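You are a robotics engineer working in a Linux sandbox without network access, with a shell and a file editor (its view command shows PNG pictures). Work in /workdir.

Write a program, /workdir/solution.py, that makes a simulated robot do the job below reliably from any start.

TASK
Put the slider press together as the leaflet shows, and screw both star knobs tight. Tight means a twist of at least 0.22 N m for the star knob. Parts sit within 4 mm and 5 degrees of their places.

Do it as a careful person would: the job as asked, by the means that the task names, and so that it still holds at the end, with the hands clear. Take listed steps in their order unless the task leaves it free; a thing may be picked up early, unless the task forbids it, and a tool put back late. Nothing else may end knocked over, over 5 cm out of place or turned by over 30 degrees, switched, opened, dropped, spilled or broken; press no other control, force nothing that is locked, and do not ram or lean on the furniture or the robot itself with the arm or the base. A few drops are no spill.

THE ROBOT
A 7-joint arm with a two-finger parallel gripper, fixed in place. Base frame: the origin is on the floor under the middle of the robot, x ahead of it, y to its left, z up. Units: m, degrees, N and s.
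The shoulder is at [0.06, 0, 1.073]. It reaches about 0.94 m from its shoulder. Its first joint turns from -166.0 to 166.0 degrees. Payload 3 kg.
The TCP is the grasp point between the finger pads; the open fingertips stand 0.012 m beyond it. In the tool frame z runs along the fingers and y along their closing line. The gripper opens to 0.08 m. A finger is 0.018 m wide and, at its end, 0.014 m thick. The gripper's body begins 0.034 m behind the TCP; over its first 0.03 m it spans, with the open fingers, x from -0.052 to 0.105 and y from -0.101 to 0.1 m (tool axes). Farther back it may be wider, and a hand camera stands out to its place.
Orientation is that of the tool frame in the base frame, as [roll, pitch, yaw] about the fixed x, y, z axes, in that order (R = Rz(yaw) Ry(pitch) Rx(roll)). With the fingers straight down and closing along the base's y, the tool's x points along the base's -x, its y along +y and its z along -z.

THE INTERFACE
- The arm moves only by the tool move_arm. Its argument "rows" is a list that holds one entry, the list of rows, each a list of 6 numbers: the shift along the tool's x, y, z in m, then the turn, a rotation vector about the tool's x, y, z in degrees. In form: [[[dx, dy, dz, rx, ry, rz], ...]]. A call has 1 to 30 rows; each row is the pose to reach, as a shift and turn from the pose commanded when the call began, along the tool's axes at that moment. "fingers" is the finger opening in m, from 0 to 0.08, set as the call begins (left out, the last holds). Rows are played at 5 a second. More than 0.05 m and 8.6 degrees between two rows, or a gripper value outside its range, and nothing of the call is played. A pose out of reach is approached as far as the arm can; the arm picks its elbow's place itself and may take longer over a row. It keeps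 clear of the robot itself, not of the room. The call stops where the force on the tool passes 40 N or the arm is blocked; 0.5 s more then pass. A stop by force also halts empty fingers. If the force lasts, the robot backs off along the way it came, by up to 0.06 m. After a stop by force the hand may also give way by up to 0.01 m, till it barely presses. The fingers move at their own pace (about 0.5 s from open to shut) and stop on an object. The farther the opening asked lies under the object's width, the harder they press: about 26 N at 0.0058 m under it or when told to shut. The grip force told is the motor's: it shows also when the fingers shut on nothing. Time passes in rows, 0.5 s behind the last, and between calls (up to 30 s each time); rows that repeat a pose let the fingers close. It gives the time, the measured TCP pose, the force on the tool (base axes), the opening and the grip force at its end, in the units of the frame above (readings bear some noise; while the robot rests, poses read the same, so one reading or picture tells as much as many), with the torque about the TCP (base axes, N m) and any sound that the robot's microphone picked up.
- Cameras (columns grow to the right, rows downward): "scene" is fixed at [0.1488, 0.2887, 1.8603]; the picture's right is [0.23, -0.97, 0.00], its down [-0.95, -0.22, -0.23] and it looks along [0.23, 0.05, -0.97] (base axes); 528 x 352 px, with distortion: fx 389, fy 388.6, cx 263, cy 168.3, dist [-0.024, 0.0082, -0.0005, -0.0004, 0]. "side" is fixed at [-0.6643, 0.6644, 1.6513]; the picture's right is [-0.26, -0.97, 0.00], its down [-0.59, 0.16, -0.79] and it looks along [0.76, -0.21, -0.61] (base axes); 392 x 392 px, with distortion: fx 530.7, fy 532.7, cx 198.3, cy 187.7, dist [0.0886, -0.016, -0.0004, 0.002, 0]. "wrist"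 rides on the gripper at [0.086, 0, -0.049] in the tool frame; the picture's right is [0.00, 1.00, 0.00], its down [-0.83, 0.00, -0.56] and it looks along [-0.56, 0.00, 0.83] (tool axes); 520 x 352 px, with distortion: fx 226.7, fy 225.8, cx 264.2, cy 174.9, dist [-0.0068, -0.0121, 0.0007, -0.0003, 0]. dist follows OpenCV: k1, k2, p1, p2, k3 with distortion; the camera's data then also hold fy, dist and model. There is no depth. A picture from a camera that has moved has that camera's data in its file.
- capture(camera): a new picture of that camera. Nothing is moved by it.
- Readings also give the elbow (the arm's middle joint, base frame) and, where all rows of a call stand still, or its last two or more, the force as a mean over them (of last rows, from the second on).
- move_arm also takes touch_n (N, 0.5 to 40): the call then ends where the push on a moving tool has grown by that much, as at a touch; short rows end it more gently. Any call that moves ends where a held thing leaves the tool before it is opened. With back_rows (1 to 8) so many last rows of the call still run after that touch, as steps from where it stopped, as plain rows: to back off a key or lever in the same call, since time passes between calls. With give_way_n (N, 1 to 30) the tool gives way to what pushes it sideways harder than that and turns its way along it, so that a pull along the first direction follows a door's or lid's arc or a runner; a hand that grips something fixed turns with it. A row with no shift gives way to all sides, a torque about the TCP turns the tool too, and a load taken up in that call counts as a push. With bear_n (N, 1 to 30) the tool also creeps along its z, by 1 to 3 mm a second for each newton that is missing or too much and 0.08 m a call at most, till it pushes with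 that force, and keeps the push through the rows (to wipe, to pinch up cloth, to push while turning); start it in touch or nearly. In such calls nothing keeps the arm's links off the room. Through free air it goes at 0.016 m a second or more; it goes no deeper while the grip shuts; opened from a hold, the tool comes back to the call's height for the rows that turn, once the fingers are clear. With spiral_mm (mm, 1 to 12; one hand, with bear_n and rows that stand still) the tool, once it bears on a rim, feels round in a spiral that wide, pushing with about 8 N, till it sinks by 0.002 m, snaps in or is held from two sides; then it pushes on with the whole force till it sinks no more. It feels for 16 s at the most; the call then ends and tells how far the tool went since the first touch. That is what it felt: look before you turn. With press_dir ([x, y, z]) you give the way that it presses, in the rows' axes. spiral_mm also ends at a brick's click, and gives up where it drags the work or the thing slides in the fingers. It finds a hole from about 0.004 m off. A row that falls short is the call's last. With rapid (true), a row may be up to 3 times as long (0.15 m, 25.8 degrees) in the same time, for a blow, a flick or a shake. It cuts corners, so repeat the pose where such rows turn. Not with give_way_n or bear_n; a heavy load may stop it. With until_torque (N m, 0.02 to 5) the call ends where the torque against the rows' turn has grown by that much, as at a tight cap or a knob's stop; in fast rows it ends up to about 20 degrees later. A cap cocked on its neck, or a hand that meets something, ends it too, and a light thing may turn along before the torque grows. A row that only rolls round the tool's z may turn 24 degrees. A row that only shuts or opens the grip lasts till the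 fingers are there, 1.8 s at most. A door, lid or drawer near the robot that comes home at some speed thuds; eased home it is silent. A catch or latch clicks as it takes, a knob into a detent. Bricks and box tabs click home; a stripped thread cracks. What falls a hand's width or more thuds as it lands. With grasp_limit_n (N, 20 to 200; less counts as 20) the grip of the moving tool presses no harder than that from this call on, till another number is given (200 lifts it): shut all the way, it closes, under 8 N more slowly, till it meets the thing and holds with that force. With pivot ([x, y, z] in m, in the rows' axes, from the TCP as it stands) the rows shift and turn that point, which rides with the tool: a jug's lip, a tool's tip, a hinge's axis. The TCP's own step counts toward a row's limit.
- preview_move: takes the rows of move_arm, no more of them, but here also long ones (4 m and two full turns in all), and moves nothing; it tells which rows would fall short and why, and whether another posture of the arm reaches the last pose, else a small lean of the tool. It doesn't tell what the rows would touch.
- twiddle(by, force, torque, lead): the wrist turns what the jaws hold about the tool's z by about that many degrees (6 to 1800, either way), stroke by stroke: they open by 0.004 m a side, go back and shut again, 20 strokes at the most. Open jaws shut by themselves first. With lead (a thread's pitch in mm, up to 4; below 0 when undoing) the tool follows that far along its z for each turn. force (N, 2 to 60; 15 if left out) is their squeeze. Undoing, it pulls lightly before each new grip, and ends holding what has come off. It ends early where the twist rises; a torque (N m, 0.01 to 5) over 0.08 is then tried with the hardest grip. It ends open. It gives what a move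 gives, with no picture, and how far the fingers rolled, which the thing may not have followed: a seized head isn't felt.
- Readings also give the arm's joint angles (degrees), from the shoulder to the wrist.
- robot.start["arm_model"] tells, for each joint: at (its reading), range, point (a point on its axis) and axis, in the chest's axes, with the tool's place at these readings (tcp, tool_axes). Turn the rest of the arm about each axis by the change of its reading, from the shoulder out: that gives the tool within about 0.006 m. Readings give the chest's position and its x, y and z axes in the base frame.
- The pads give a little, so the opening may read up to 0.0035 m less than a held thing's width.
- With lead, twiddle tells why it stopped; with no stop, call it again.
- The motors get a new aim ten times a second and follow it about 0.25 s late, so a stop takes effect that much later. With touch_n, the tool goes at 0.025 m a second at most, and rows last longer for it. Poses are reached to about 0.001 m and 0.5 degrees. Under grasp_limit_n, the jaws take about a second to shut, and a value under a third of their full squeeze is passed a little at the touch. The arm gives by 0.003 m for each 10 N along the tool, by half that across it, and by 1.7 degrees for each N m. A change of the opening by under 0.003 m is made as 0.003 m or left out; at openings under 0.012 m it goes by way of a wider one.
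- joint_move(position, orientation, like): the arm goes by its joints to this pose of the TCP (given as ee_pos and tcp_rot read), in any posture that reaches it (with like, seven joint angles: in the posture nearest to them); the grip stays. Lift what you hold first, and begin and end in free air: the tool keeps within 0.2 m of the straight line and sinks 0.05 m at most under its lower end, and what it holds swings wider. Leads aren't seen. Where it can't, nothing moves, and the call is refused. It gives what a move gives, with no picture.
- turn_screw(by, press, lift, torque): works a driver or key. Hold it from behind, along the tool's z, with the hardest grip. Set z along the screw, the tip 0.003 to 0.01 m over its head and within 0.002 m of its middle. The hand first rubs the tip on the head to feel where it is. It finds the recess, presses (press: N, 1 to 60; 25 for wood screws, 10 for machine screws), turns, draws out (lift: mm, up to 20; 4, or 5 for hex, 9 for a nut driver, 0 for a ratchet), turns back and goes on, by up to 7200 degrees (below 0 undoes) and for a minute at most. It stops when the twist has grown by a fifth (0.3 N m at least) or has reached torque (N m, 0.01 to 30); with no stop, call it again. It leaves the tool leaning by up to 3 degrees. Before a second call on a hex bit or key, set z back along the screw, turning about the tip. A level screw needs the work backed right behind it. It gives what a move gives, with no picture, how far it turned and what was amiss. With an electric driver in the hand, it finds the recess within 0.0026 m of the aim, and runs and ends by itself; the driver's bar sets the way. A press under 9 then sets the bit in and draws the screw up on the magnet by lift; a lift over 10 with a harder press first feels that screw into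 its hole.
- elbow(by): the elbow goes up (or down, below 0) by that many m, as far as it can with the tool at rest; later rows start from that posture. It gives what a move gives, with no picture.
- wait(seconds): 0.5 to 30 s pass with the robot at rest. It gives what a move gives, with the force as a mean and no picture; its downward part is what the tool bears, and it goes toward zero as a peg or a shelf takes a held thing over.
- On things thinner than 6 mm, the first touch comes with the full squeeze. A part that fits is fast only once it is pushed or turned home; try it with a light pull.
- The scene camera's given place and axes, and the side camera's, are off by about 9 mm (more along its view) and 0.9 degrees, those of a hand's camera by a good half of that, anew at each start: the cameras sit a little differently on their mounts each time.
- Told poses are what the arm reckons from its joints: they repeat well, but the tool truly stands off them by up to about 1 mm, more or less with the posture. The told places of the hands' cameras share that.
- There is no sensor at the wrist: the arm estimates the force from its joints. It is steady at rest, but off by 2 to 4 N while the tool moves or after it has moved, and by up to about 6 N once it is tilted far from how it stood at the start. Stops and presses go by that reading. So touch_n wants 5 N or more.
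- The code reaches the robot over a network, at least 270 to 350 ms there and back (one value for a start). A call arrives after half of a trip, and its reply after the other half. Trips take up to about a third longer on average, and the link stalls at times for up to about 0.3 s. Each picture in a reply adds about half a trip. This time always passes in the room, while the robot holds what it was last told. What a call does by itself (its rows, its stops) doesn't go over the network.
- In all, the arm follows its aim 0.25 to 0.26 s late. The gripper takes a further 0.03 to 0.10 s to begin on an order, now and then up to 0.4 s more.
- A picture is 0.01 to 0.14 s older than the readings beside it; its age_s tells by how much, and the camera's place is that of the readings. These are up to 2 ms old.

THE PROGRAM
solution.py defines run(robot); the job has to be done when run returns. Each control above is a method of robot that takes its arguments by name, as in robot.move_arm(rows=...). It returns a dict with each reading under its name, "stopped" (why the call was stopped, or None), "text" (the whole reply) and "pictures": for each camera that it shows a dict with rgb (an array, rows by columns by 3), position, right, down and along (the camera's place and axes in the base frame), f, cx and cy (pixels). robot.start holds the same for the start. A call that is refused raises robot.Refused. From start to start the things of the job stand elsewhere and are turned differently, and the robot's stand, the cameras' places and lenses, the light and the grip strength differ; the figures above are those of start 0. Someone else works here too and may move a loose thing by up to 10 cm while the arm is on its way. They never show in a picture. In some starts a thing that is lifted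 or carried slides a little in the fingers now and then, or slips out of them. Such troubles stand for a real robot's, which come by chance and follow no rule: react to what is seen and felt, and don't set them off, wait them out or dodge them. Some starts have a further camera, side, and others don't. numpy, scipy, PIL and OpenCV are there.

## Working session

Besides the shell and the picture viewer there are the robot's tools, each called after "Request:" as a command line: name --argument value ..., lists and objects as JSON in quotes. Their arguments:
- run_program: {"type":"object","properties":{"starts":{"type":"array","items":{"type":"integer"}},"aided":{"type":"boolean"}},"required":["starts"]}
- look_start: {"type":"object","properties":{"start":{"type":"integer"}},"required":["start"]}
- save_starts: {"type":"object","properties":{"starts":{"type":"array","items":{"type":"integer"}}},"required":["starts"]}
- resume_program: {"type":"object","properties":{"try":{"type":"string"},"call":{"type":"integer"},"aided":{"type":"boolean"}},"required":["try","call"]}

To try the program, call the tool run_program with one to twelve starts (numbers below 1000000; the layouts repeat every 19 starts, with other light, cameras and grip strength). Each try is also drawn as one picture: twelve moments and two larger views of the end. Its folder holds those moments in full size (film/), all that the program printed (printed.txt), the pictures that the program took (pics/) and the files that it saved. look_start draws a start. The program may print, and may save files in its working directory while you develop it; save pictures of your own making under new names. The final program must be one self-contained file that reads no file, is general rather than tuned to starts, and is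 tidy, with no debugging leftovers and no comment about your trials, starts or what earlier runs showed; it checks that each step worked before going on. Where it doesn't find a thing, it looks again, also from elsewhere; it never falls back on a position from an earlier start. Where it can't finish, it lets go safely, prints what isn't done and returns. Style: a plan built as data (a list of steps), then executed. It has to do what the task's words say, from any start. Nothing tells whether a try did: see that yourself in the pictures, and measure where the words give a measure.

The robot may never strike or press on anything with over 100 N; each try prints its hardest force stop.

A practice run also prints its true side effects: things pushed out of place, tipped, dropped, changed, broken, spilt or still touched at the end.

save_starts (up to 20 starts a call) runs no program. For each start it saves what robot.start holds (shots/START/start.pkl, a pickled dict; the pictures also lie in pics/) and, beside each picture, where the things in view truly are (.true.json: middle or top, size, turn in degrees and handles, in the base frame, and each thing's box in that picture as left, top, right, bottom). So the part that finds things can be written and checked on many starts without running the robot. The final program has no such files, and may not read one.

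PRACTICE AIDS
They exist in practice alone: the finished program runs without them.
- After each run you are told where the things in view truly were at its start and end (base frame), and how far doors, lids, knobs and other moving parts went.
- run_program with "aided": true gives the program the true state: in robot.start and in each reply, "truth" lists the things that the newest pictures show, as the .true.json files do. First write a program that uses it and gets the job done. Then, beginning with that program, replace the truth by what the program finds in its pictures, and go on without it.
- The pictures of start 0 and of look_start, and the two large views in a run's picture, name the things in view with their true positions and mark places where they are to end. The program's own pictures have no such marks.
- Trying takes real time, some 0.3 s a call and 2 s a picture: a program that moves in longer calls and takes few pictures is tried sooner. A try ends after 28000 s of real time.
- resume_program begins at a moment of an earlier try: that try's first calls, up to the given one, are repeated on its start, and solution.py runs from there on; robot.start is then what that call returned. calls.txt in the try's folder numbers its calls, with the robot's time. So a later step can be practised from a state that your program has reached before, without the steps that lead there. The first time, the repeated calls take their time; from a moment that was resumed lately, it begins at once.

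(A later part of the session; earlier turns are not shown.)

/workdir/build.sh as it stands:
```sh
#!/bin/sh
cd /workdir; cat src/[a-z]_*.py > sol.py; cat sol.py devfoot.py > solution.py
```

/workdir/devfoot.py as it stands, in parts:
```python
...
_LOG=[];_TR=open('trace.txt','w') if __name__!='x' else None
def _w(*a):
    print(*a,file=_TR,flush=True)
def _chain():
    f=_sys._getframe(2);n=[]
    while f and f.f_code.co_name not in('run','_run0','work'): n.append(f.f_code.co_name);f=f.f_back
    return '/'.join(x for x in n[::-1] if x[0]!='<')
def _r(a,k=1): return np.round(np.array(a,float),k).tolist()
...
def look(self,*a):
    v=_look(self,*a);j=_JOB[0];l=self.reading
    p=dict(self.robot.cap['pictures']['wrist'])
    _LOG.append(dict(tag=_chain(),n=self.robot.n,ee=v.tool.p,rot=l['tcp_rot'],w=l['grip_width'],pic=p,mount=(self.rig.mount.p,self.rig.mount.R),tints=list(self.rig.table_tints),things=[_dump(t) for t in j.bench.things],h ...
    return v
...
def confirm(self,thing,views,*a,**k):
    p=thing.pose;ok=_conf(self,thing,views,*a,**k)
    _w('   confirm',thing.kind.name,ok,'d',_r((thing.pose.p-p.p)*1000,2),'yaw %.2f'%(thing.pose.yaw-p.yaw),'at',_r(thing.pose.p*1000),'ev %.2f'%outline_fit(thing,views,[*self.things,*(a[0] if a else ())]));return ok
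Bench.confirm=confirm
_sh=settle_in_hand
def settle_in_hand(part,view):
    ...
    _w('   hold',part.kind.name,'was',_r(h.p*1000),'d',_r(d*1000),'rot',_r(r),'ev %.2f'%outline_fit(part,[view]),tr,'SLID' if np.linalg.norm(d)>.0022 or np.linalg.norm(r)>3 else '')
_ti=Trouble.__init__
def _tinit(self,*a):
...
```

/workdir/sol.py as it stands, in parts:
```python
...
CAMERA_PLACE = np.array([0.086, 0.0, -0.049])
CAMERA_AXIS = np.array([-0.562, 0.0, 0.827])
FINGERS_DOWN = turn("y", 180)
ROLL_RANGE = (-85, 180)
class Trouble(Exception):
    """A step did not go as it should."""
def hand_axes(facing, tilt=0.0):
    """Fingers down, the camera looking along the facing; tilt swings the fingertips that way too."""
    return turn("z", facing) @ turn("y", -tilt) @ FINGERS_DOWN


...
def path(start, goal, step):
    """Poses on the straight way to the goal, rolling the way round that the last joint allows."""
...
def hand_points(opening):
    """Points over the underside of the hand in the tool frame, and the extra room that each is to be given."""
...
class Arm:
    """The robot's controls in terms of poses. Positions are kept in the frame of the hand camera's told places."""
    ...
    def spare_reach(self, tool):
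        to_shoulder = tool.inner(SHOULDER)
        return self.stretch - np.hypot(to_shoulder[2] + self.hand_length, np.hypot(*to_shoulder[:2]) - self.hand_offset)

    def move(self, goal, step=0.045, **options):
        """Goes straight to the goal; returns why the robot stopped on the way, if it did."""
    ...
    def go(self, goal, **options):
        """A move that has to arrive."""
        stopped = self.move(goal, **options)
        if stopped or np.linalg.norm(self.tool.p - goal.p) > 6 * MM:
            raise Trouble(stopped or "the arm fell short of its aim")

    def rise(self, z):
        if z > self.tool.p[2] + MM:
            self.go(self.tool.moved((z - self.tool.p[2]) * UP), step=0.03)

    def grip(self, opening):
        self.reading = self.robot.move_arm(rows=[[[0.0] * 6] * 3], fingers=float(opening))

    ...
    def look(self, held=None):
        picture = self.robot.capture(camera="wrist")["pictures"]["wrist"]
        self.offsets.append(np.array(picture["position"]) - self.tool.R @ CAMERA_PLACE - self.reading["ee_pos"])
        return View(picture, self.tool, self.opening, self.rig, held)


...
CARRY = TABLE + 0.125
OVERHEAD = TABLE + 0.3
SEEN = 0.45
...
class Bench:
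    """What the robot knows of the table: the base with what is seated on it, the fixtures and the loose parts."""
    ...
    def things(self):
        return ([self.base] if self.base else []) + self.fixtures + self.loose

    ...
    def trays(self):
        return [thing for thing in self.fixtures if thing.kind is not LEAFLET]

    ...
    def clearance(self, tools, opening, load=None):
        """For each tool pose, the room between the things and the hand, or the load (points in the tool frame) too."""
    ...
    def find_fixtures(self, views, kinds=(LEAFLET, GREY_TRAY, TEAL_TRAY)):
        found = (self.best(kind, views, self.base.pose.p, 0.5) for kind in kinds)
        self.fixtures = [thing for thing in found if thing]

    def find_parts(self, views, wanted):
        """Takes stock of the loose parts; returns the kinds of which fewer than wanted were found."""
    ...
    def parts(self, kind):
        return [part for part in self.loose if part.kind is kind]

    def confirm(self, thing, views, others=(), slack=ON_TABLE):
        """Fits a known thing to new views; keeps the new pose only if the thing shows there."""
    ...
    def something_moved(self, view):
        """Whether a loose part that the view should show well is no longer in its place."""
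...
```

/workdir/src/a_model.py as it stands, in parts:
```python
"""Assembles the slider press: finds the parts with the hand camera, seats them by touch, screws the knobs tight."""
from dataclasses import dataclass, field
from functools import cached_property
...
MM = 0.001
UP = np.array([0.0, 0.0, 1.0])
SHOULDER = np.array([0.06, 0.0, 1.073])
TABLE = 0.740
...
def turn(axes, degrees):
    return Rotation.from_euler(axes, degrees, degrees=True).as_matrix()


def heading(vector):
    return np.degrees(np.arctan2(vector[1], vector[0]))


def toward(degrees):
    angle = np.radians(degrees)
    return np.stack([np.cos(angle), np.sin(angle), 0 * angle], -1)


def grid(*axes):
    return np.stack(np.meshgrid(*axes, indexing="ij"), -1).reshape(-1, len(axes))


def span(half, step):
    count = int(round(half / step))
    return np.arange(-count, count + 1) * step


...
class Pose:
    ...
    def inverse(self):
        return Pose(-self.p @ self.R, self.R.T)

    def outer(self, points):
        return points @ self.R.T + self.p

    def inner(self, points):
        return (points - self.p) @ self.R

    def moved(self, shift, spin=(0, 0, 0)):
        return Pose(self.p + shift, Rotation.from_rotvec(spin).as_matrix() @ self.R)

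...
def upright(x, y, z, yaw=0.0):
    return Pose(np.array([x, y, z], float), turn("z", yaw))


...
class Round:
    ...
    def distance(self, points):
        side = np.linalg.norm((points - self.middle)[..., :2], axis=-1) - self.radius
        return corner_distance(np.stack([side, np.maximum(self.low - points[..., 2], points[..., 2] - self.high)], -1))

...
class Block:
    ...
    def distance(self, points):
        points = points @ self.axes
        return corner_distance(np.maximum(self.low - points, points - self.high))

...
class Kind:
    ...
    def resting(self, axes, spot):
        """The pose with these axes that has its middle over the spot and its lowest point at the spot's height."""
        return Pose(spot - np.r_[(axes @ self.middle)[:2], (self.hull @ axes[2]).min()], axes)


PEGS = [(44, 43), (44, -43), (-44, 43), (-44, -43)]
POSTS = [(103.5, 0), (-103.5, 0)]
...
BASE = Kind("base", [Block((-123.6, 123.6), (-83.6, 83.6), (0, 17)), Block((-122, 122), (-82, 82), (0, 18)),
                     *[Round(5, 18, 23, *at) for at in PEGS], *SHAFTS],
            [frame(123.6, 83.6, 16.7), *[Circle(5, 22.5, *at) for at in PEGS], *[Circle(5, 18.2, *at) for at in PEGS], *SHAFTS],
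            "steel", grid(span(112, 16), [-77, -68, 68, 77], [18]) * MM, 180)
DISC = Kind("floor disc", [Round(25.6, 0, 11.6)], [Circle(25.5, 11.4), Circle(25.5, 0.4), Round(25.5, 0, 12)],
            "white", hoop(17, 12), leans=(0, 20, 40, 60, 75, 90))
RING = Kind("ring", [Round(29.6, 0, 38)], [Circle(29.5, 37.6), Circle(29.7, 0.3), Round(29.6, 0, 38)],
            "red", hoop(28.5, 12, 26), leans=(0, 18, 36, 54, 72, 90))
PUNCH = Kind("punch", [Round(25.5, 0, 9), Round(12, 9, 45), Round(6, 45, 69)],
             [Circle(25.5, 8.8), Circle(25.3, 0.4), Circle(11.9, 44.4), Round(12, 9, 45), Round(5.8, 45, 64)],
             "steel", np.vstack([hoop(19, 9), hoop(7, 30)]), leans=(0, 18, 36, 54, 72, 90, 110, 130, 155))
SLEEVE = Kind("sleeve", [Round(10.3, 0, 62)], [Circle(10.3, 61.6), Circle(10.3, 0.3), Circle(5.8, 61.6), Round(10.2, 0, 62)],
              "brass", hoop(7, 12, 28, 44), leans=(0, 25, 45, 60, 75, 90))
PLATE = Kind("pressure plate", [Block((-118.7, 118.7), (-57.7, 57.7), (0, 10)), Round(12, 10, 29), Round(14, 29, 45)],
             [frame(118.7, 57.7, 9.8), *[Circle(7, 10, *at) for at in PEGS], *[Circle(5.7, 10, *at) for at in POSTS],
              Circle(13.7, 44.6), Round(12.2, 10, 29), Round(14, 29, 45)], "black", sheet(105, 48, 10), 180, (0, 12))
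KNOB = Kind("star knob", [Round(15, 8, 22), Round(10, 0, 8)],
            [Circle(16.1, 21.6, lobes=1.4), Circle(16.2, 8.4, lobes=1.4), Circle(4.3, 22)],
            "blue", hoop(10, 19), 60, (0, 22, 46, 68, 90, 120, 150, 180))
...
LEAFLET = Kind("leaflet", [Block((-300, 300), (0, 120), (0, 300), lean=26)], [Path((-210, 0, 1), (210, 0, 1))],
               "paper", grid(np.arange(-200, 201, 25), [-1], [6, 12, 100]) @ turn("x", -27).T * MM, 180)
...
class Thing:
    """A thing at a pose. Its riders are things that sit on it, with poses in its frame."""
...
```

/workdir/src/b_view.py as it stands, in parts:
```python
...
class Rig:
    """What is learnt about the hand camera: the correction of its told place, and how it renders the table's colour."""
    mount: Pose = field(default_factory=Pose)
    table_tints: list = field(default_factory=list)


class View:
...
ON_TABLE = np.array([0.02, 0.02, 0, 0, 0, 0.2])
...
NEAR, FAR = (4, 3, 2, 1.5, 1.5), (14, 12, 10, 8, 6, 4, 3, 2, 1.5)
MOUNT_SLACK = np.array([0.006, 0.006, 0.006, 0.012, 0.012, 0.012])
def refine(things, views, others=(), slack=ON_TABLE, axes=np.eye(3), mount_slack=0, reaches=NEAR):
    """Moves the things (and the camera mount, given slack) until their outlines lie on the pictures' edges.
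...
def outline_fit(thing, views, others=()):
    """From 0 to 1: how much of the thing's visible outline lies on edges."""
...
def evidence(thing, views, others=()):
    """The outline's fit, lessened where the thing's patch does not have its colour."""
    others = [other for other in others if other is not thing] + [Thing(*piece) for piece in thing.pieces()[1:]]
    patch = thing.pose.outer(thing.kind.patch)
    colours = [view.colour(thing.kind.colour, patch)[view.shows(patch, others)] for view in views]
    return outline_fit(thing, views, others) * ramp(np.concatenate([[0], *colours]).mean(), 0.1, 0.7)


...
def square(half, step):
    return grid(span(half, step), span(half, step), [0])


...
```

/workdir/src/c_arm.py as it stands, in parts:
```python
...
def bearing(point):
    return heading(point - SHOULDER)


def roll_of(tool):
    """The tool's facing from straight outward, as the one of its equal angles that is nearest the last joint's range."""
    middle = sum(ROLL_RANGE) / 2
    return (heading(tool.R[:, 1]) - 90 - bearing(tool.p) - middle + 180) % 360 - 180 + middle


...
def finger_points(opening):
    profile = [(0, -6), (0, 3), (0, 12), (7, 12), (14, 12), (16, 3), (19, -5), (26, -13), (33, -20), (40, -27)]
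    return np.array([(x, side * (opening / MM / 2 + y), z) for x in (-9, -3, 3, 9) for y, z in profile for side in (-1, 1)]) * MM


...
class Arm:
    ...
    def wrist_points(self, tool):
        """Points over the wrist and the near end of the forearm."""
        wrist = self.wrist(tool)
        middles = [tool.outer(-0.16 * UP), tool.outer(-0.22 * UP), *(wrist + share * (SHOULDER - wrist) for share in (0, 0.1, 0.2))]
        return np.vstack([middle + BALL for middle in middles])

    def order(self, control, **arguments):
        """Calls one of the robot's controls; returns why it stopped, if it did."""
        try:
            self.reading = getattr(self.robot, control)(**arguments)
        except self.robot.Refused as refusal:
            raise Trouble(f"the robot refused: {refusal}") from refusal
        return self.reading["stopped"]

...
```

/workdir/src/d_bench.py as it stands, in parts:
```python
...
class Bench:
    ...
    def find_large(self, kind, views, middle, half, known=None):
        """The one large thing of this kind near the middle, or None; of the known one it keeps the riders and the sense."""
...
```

```bash
cd /workdir && sed -i 's/^from dataclasses import dataclass, field/from collections import Counter\nfrom dataclasses import dataclass, field/' src/a_model.py && cat > src/e_job.py <<'EOF'


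# ---------------------------------------------------------------- the plan

@dataclass
class Step:
    """One action of the job, with the place of the base (in mm) where the part's foot is after it."""
    action: str
    kind: Kind
    place: tuple


PLAN = [*[Step("seat", DISC, (*at, 18)) for at in PEGS],
        *[Step("seat", RING, (*at, 18)) for at in PEGS],
        *[Step("seat", PUNCH, (*at, 30)) for at in PEGS],
        *[Step("seat", SLEEVE, (*at, 18)) for at in POSTS],
        Step("seat", PLATE, (0, 0, 80)),
        *[Step(action, KNOB, (*at, z)) for at in POSTS for action, z in (("seat", 98), ("screw", 90))]]


@dataclass
class Handling:
    """How a kind of part is handled, in mm and degrees."""
    holds: list         # heights over its foot at which it may be gripped, with its width there, best first
    entry: float        # how far it slides into its seat
    slack: float        # how far short of that it may seem to stop
    rights: float       # the lean from which it safely rights itself
    side: float = 90    # the lean at which it lies on its side
    length: float = 0   # given for a tube, which is alike both ways up and can be taken by its ends


HANDLING = {DISC: Handling([(12, 51), (6, 51)], 6, 3.2, 45),
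            RING: Handling([(32.5, 59), (19, 59)], 12, 6, 30, length=38),
            PUNCH: Handling([(39.5, 24), (26, 24), (5, 51)], 26, 8, 42, side=111),
            SLEEVE: Handling([(56.5, 20), (45, 20), (31, 20)], 89, 8, 8, length=62),
            PLATE: Handling([(34.5, 28)], 27, 3.5, 3),
            KNOB: Handling([(15.5, 35)], 9, 5, 24)}

ATTEMPTS = 8
HOVER = 0.07
TOUCH = 8
LIFTS = (2.5, 6, 9.5)
PLAYS = (14, 7)
LOOSE = 9 * MM
SEARCH = np.vstack([np.zeros((2, 3)), 1.8 * toward(np.arange(0, 360, 90)), 3.2 * toward(np.arange(30, 390, 60))]) * MM
PITCH = 1.25
TIGHT = 0.3


# ---------------------------------------------------------------- choosing how to hold a part

@dataclass
class Hold:
    """A way to have the fingers round a standing or lying part, shut to its width or open."""
    part: Thing
    tool: Pose
    width: float
    opening: float
    effort: float = 0


def ways_to_take(part):
    """Holds with a level closing line, favouring those from which the part can be stood upright."""
    handling, axis = HANDLING[part.kind], part.pose.R[:, 2]
    in_the_way = part.pose.outer(part.kind.hull)[:, 2].min() > TABLE + 10 * MM
    for facing, tilt in grid(heading(axis) + np.arange(0, 360, 10), span(60, 4)):
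        axes = hand_axes(facing, tilt)
        skew, slant = abs(axes[:, 1] @ axis), np.degrees(np.arccos(np.clip(-axes[:, 2] @ axis, -1, 1)))
        places = []
        if skew < 0.09:
            reverse = handling.length and slant > 90
            slant = 180 - slant if reverse else slant
            effort = 40 * skew + slant / 5 + 20 * (slant > 56 + handling.rights)
            places = [(part.pose.outer(MM * UP * (handling.length - height if reverse else height)), width, effort + 5 * rank)
                      for rank, (height, width) in enumerate(handling.holds)]
        elif skew > 0.99 and handling.length:
            places = [(part.middle + 3 * MM * UP, handling.length, 42)]
        for (point, width, effort), lift, play in product(places, LIFTS, PLAYS):
            yield Hold(part, Pose(point + lift * MM * UP, axes), width * MM, (width + play) * MM,
                       effort + 0.7 * lift - 0.4 * play - 30 * in_the_way)


def ways_to_seat(held, width, seat):
    for yaw in np.arange(0, 360, 180 if held.kind is PLATE else 10):
        part = Thing(held.kind, seat @ upright(0, 0, 0, yaw))
        yield Hold(part, part.pose @ held.pose.inverse(), width, width + LOOSE)


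def ways_to_park(held, width, spots):
    """Holds that leave the held part at one of the spots: standing, about to stand up, or else on its side."""
    handling, (across, _, along) = HANDLING[held.kind], held.pose.R[:, 2]
    tilts = np.degrees(np.arctan2(-across, -along)) + span(180, 6)
    for facing, tilt in grid(np.arange(0, 360, 15), tilts[abs(tilts) < 56]):
        turned = Pose(R=hand_axes(facing, tilt) @ held.pose.R)
        if turned.lean < handling.rights or abs(turned.lean - handling.side) < 8:
            for spot in spots:
                part = Thing(held.kind, held.kind.resting(turned.R, spot))
                yield Hold(part, part.pose @ held.pose.inverse(), width, width + LOOSE, turned.lean / 4)


def room_for(hold, arm, bench):
    """The room that the hand has while it opens or shuts; room below it counts for more than room beside it."""
    hand = hold.tool.outer(hand_points(hold.opening))
    if hold.part.distance(hand).min() < MM:
        return 0.0
    points = np.vstack([hand, hold.tool.outer(finger_points(hold.width)), arm.wrist_points(hold.tool)])
    least = bench.clearance(points, hold.part)
    return least if not 0 < least < 9 * MM else min(3 * least, bench.clearance(points + 7 * MM * UP, hold.part))


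def promise(hold, arm, tried):
    """How well a hold suits the arm, if there is room for it."""
    tool, roll = hold.tool, roll_of(hold.tool)
    reach = min(arm.spare_reach(tool), arm.spare_reach(Pose(tool.p + HOVER * UP, tool.R))) / MM
    if reach < 3 or not ROLL_RANGE[0] <= roll <= ROLL_RANGE[1] or tool.lean < 115:
        return -np.inf
    outward = tool.R[:, 2] @ toward(bearing(tool.p))
    repeats = sum(np.linalg.norm(tool.p - other.p) < 0.02 and np.sum(tool.R * other.R) > 2.8 for other in tried)
    return min(reach, 18) / 2 - abs(roll - 20) / 60 - (180 - tool.lean) / 10 - 15 * max(outward - 0.5, 0) - 5 * repeats - hold.effort


def choose(holds, arm, bench, tried):
    """The hold with the most room and reach to spare for the least effort, or None; it is noted as tried."""
    best, best_merit = None, -np.inf
    for bound, hold in sorted(((promise(hold, arm, tried), hold) for hold in holds), key=lambda pair: -pair[0]):
        if bound <= best_merit:
            break
        room = room_for(hold, arm, bench) / MM
        merit = bound - 3 * max(4 - room, 0) - max(7 - room, 0) - max(10 - room, 0) / 3
        if room > 0.5 and merit > best_merit:
            best, best_merit = hold, merit
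    if best:
        tried.append(best.tool)
    return best


# ---------------------------------------------------------------- doing it

class Job:
    def __init__(self, robot):
        self.arm, self.bench = Arm(robot), Bench()
        self.remaining = list(PLAN)
        self.tried = []         # tool poses that the present step has used
        self.taken = None       # the hold with which the last part was taken
        self.held = None        # the part in the fingers, with its pose in the tool frame
        self.mishap = None      # the place on the table over which the last trouble came

    def work(self):
        while self.remaining:
            step, self.tried = self.remaining[0], []
            for attempt in range(ATTEMPTS):
                try:
                    if attempt or not self.bench.base:
                        self.free_hand()
                        self.survey()
                    getattr(self, step.action)(step)
                    break
                except Trouble as trouble:
                    print(f"{step.action} {step.kind.name}, attempt {attempt + 1}: {trouble}")
                    self.mishap = np.r_[self.arm.tool.p[:2], TABLE]
            else:
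                return
            self.remaining.pop(0)

    def withdraw(self):
        """Leaves the hand empty and clear of the work; a part that cannot be parked is set down where it is."""
        for clear in (self.free_hand, self.set_down_here):
            try:
                clear()
                self.arm.rise(OVERHEAD)
                return
            except Trouble as trouble:
                print("withdrawing:", trouble)

    # Moving about

    def travel(self, goal, opening=None):
        """Up, across and down to the goal, passing over everything."""
        arm = self.arm
        points = hand_points(arm.opening if opening is None else opening)
        if self.held:
            points = np.vstack([points, self.held.pose.outer(np.vstack([self.held.kind.hull, self.held.kind.edges[0].points]))])
        z = max(CARRY - min((points @ pose.R[2]).min() for pose in (arm.tool, goal)), goal.p[2])
        level = lambda pose: Pose(np.r_[pose.p[:2], z], pose.R)
        while z < OVERHEAD and any(self.bench.clearance(np.vstack([pose.outer(points), arm.wrist_points(pose)])) < 12 * MM
                                   for pose in path(level(arm.tool), level(goal), 0.015)):
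            z += 0.01
        arm.rise(z)
        arm.go(level(goal), **({} if opening is None else {"fingers": float(opening)}))
        if z > goal.p[2] + MM:
            arm.go(goal, step=0.03)

    def look_at(self, target, swing=0, tilt=-8, distance=0.37):
        """A view of the target, the camera facing away from the robot but for the swing."""
        axes = hand_axes(bearing(target) + swing, tilt)
        pose = Pose(target - axes @ (distance * CAMERA_AXIS + CAMERA_PLACE), axes)
        while self.arm.spare_reach(pose) < 0.02:
            pose = pose.moved(-0.01 * toward(bearing(pose.p)))
        while pose.p[2] < CARRY + 0.02 or self.bench.clearance(pose.outer(hand_points(0.08))) < 0.025:
            pose = pose.moved(0.01 * UP)
        self.travel(pose, 0.08)
        return self.arm.look()

    def look_round(self, target, distance):
        return [self.look_at(target, swing, 0, distance) for swing in (-70, 20, 110)]

    def look_along(self, swing=0, tilt=-8, depth=0.0):
        """Views of the whole row of things, in the middle of which the base stands."""
        middle = self.bench.base.pose.p
        ahead, aside = (toward(bearing(middle) + angle) for angle in (0, 90))
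        return [self.look_at(middle + shift * aside + depth * ahead, swing, tilt) for shift in (-0.44, -0.22, 0.02, 0.22, 0.44)]

    # Finding things

    def find_base(self):
        """Looks for the base where it last was, then bearing by bearing all round; returns the view that shows it."""
        bench = self.bench
        spots = [np.r_[SHOULDER[:2], TABLE] + 0.6 * toward(angle) for angle in (0, 35, 70, -35, 105, -70, 18, 52)]
        for spot in ([bench.base.pose.p] if bench.base else []) + spots:
            view = self.look_at(spot)
            base = bench.find_large(BASE, [view], spot, 0.25, bench.base)
            if base:
                bench.base = base
                return view
        raise Trouble("the base is nowhere to be seen")

    def survey(self):
        """Finds everything afresh; the first time, this also finds out how the camera sits on the hand."""
        bench, first = self.bench, not self.arm.rig.calibrated
        self.arm.rise(OVERHEAD)
        views = [self.find_base(), *self.look_along()]
        if first:
            bench.find_fixtures(views, [LEAFLET])
            views += [self.look_at(bench.base.pose.p, *angle) for angle in ((-80, 0, 0.26), (0, -22, 0.27), (85, 0, 0.26), (170, -20, 0.28))]
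            refine([bench.base], views, mount_slack=MOUNT_SLACK, reaches=FAR)
        bench.find_fixtures(views)
        self.take_stock(views, trusting=first)
        refine([bench.base, *bench.loose], views, mount_slack=MOUNT_SLACK * first)
        self.arm.rig.calibrated = True
        if self.missing() and self.mishap is not None:
            views += self.look_round(self.mishap, 0.3)
            self.search(views, [self.mishap + shift for shift in square(0.15, 0.03) if np.linalg.norm(shift) < 0.16])
        for swing, depth in ((60, 0.08), (-50, -0.08)):
            if self.missing():
                views += self.look_along(swing, -15, depth)
                self.take_stock(views)
        middles = np.array([thing.pose.p for thing in (bench.base, *bench.trays())])
        self.search(views, [spot for spot in bench.base.pose.p + square(0.69, 0.03) if np.linalg.norm(middles - spot, axis=1).min() < 0.3])

    def wanted(self):
        return Counter(step.kind for step in self.remaining if step.action == "seat")

    def missing(self):
        return self.wanted() - Counter(part.kind for part in self.bench.loose)

    def take_stock(self, views, trusting=False):
        """Finds the parts that are easy to find, and has a closer look at those in new places."""
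        bench, known, step = self.bench, self.bench.loose, self.remaining[0]
        in_seat = [Thing(step.kind, self.place_of(step))] * (step.action == "seat" and not trusting)
        bench.find_parts(views, self.wanted(), known + in_seat)
        for part in list(bench.loose):
            familiar = any(old.kind is part.kind and np.linalg.norm(old.pose.p - part.pose.p) < 3 * MM for old in known)
            if not (trusting or familiar or self.inspect(part)):
                bench.loose.remove(part)

    def search(self, views, spots):
        for kind in self.missing():
            for part in self.bench.scan(kind, views, spots)[:4]:
                if kind in self.missing() and self.inspect(part):
                    self.bench.loose.append(part)

    def inspect(self, part):
        return self.bench.examine(part, self.look_round(part.middle, 0.2))

    def place_of(self, step):
        return self.bench.base.pose @ upright(*np.array(step.place) * MM)

    def sits(self, part, step):
        place = self.place_of(step)
        x, y, z = place.inner(part.middle) - part.kind.middle
        lean = min(part.pose.lean, 180 - part.pose.lean) if HANDLING[part.kind].length else part.pose.lean
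        return np.hypot(x, y) < 4 * MM and abs(z) < 2.5 * MM and lean < 5

    # Taking a part and letting it go

    def fetch(self, kind):
        """Takes the part of this kind that is best to take."""
        arm, bench, wary = self.arm, self.bench, len(self.tried) < 2
        hold = choose([hold for part in bench.parts(kind) for hold in ways_to_take(part)], arm, bench, self.tried)
        if not hold:
            raise Trouble(f"no {kind.name} can be gripped" if bench.parts(kind) else f"no {kind.name} is in sight")
        part, planned = hold.part, hold.part.middle
        self.travel(hold.tool.moved(HOVER * UP), hold.opening)
        view = arm.look()
        there = bench.confirm(part, [view], needed=SEEN if wary else 0.3) and np.linalg.norm(part.middle - planned) < 5 * MM
        if not there or wary and bench.something_moved(view):
            raise Trouble("something is not where it was")
        hold.tool = hold.tool.moved(part.middle - planned)
        arm.go(hold.tool.moved(0.03 * UP), step=0.01, touch_n=TOUCH + 4)
        arm.go(hold.tool, step=0.005, touch_n=TOUCH + 4)
        arm.grip(0)
        if not -3 * MM < arm.opening - hold.width < 1.2 * MM:
            raise Trouble(f"the fingers shut to {arm.opening / MM:.0f} mm, not on the {kind.name}")
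        bench.loose.remove(part)
        self.taken, self.held = hold, Thing(kind, arm.tool.inverse() @ part.pose)
        self.held.pose.p[1] -= self.held.middle[1]
        if HANDLING[kind].length and self.held.pose.R[2, 2] > 0:
            self.held.pose = self.held.pose @ Pose(2 * kind.middle, turn("y", 180))

    def check_hold(self):
        """Looks whether the part has slid in the fingers; returns the view and the part as it stands in the room."""
        kind = self.held.kind
        if abs(self.arm.opening - self.taken.width) > 3.5 * MM:
            raise Trouble(f"the {kind.name} is no longer held as it was taken")
        view = self.arm.look()
        believed = view.tool @ self.held.pose
        part = Thing(kind, believed)
        settle_in_hand(part, view, self.bench.things())
        if kind is PLATE or np.linalg.norm(part.pose.p - believed.p) > 1.5 * MM:
            self.held.pose = view.tool.inverse() @ part.pose
        return view, Thing(kind, view.tool @ self.held.pose)

    def tool_at(self, goal, height=0.0):
        """The tool pose that puts the held part this far over the goal."""
        return (goal @ self.held.pose.inverse()).moved(height * UP)

    def touch_down(self, tool):
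        """Goes down to a little below this pose until the part touches; returns how far short of the pose that was."""
        self.arm.move(tool.moved(-7 * MM * UP), step=2.5 * MM, touch_n=TOUCH)
        return self.arm.tool.p[2] - tool.p[2]

    def let_go(self):
        self.held = None
        self.arm.grip(self.arm.opening + LOOSE)

    def set_down_here(self):
        if self.held:
            self.touch_down(Pose(np.r_[self.arm.tool.p[:2], TABLE], self.arm.tool.R))
        self.let_go()

    def free_hand(self):
        """Empties the hand; a part in it is parked in a tray, or else put back where it came from."""
        arm, bench = self.arm, self.bench
        if self.held and arm.opening > 4 * MM:
            plot = square(self.held.kind.size + 18 * MM, 5 * MM) + 6 * MM * UP
            spots = [spot for tray in bench.trays() for spot in tray.pose.outer(grid(span(0.07, 0.035), span(0.105, 0.035), [4 * MM]))
                     if bench.clearance(spot + plot) > 3 * MM and arm.spare_reach(Pose(spot, FINGERS_DOWN)) > 0.03]
            hold = choose(ways_to_park(self.held, arm.opening, spots), arm, bench, self.tried) or self.taken
            self.travel(hold.tool.moved(0.04 * UP))
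            self.touch_down(hold.tool)
            self.mishap = np.r_[arm.tool.p[:2], TABLE]
        if self.held or self.arm.reading["gripper_force"] > 1:
            self.let_go()

    # The two actions

    def seat(self, step):
        """Brings a part to its place on the base, unless one has come to sit there already."""
        bench = self.bench
        part = next((part for part in bench.parts(step.kind) if self.sits(part, step)), None)
        if part:
            bench.loose.remove(part)
        else:
            self.fetch(step.kind)
            part = self.insert(step)
        bench.base.riders.append(Thing(step.kind, upright(*np.array(step.place) * MM, part.pose.yaw - bench.base.pose.yaw)))

    def insert(self, step):
        """Lowers the held part into its seat by touch, trying round about where it catches; lets go and looks how it sits."""
        arm, bench, handling = self.arm, self.bench, HANDLING[step.kind]
        hold = choose(ways_to_seat(self.held, arm.opening, self.place_of(step)), arm, bench, self.tried)
        if not hold:
            raise Trouble(f"there is no room to seat the {step.kind.name} as it is held")
        on_base, entry = bench.base.pose.inverse() @ hold.part.pose, handling.entry * MM
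        self.travel(self.tool_at(hold.part.pose, max(entry + 0.025, CARRY - hold.part.pose.p[2])))
        view, part = self.check_hold()
        if not bench.confirm(bench.base, [view], [part], ON_TABLE / 20, needed=0.3):
            raise Trouble("the base is not where it was")
        for shift in SEARCH:
            arm.go(self.tool_at(bench.base.pose @ on_base, entry + 18 * MM), step=0.015, touch_n=TOUCH + 6)
            view, part = self.check_hold()
            refine([bench.base], [view], [part, *bench.loose], ON_TABLE / 30)
            goal = (bench.base.pose @ on_base).moved(shift)
            arm.go(self.tool_at(goal, entry + 11 * MM), step=0.005, touch_n=TOUCH + 4)
            arm.move(self.tool_at(goal, entry + 4 * MM), step=0.004, touch_n=TOUCH)
            if self.touch_down(self.tool_at(goal)) < handling.slack * MM:
                break
            arm.rise(self.tool_at(goal, entry + 18 * MM).p[2])
        else:
            raise Trouble(f"the {step.kind.name} does not go home")
        self.let_go()
        part = Thing(step.kind, bench.base.pose @ on_base)
        if not (bench.confirm(part, [self.look_back(part)]) and self.sits(part, step)):
            raise Trouble(f"the {step.kind.name} is not seen to sit in its place")
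        return part

    def look_back(self, part):
        """Rises from a part on the base and returns a view of it, in which the base is found again."""
        self.arm.rise(self.arm.tool.p[2] + HOVER)
        view = self.arm.look()
        self.bench.confirm(self.bench.base, [view], [part], ON_TABLE / 20, needed=0.3)
        return view

    def screw(self, step):
        """Turns the knob that was seated last until it stops twice at the torque, and looks whether it is down."""
        arm, bench, place = self.arm, self.bench, self.place_of(step).p
        tool = Pose(place + 26 * MM * UP, hand_axes(bearing(place) + 20))
        self.travel(tool.moved(HOVER * UP), 0.054)
        if not bench.confirm(bench.base, [arm.look()], slack=ON_TABLE / 20, needed=0.3):
            raise Trouble("the base is not where it was")
        tool = tool.moved(self.place_of(step).p - place)
        arm.go(tool.moved(0.025 * UP), step=0.01, touch_n=TOUCH + 4)
        arm.go(tool, step=0.005, touch_n=TOUCH + 4)
        for _ in range(8):
            arm.rise(tool.p[2] - 8 * MM)
            stopped = arm.order("twiddle", by=1800, lead=PITCH, torque=TIGHT, force=30)
            if stopped and "twist" not in stopped:
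                raise Trouble(stopped)
            if stopped and abs(arm.reading["fingers rolled"]) < 20:
                break
        else:
            raise Trouble("the knob does not come tight")
        rider = bench.base.riders.pop()
        knob = Thing(KNOB, self.place_of(step))
        try:
            down = bench.confirm(knob, [self.look_back(knob)]) and self.sits(knob, step)
        finally:
            bench.base.riders.append(Thing(KNOB, bench.base.pose.inverse() @ knob.pose))
        if not down:
            raise Trouble("the knob is not seen to be down on the plate")


def run(robot):
    job = Job(robot)
    job.work()
    job.withdraw()
    for step in job.remaining:
        print(f"not done: {step.action} the {step.kind.name} at {step.place}")
EOF
python - <<'EOF'
p='/workdir/src/b_view.py';s=open(p).read()
s=s.replace('''    table_tints: list = field(default_factory=list)
''','''    table_tints: list = field(default_factory=list)
    calibrated: bool = False
''')
open(p,'w').write(s)
p='/workdir/devfoot.py';s=open(p).read()
s=s.replace('''for t in j.bench.things],''','''for t in j.bench.things()],''')
s=s.replace('''outline_fit(thing,views,[*self.things,*(a[0] if a else ())]));return ok''','''outline_fit(thing,views,[*self.things(thing),*(a[0] if a else ())]),_tr(thing));return ok''')
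a=s.index('_sh=settle_in_hand');b=s.index('_ti=Trouble')
s=s[:a]+'''def _tr(part):
    T=[t for t in (_LOG[-1]['truth'] or []) if t['name'].split()[-1]==part.kind.name.split()[-1]]
    if not T: return ''
    t=min(T,key=lambda t:np.linalg.norm(t['centre']-part.middle))
    return 'truth-est %s tilt %s/%.1f'%(_r((t['centre']-part.middle)*1000),t['tilt'],part.pose.lean)
_sh=settle_in_hand
def settle_in_hand(part,view,others):
    h=view.tool.inverse()@part.pose;_sh(part,view,others);n=view.tool.inverse()@part.pose
    d=n.p-h.p;r=Rotation.from_matrix(n.R@h.R.T).as_rotvec(degrees=True)
    _w('   hold',part.kind.name,'was',_r(h.p*1000),'d',_r(d*1000),'rot',_r(r),'ev %.2f'%outline_fit(part,[view],others),_tr(part),'SLID' if np.linalg.norm(d)>.0015 else '')
_ch=choose
def choose(holds,arm,bench,tried):
    t=_time.process_time();holds=list(holds);h=_ch(holds,arm,bench,tried)
    _w('   choose n=%d %.1fs'%(len(holds),_time.process_time()-t),h and '%s at %s lean %.0f tool %s roll %.0f tilt %.0f w%.0f/%.0f room %.1f reach %.0f effort %.1f'%(h.part.kind.name,_r(h.part.pose.p*1000,0),h.part.pose.lean,_r((h.tool.p-h.part.pose.p)*1000),roll_of(h.tool),180-h.tool.lean,h.width*1000,h.opening*1000,room_for(h,arm,bench)*1000,arm.spare_reach(h.tool)*1000,h.effort));return h
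_ex=Bench.examine
def examine(self,part,views):
    p=part.middle;ok=_ex(self,part,views)
    _w('   examine',part.kind.name,ok,'d',_r((part.middle-p)*1000),'at',_r(part.middle*1000),'ev %.2f'%evidence(part,views,self.things(part)),_tr(part));return ok
Bench.examine=examine
_sc=Bench.scan
def scan(self,kind,views,spots):
    t=_time.process_time();f=_sc(self,kind,views,spots)
    _w('   scan',kind.name,len(spots),'%.0fs'%(_time.process_time()-t),[(_r(p.middle*1000,0),round(p.pose.lean)) for p in f[:4]]);return f
Bench.scan=scan
_td=Job.touch_down
def touch_down(self,tool):
    e=(self.arm.tool.p-tool.p)*1000;d=_td(self,tool);_w('   touch short %.1f lateral before %s after %s'%(d*1000,_r(e[:2]),_r((self.arm.tool.p-tool.p)[:2]*1000)));return d
Job.touch_down=touch_down
'''+s[b:]
s=s.replace("('run','_run0','work')","('run','_run0','work')").replace("if x[0]!='<')","if x[0]!='<' and x not in('order','move','go'))")
open(p,'w').write(s)
EOF
./build.sh && python -c "
import sol
print(len(sol.PALM),len(sol.BALL),[(k.name,round(k.size,3)) for k in sol.HANDLING])"; wc -l sol.py
```

```text
1560 252 [('floor disc', np.float64(0.026)), ('ring', np.float64(0.035)), ('punch', np.float64(0.043)), ('sleeve', np.float64(0.033)), ('pressure plate', np.float64(0.134)), ('star knob', np.float64(0.019))]
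1255 sol.py
```

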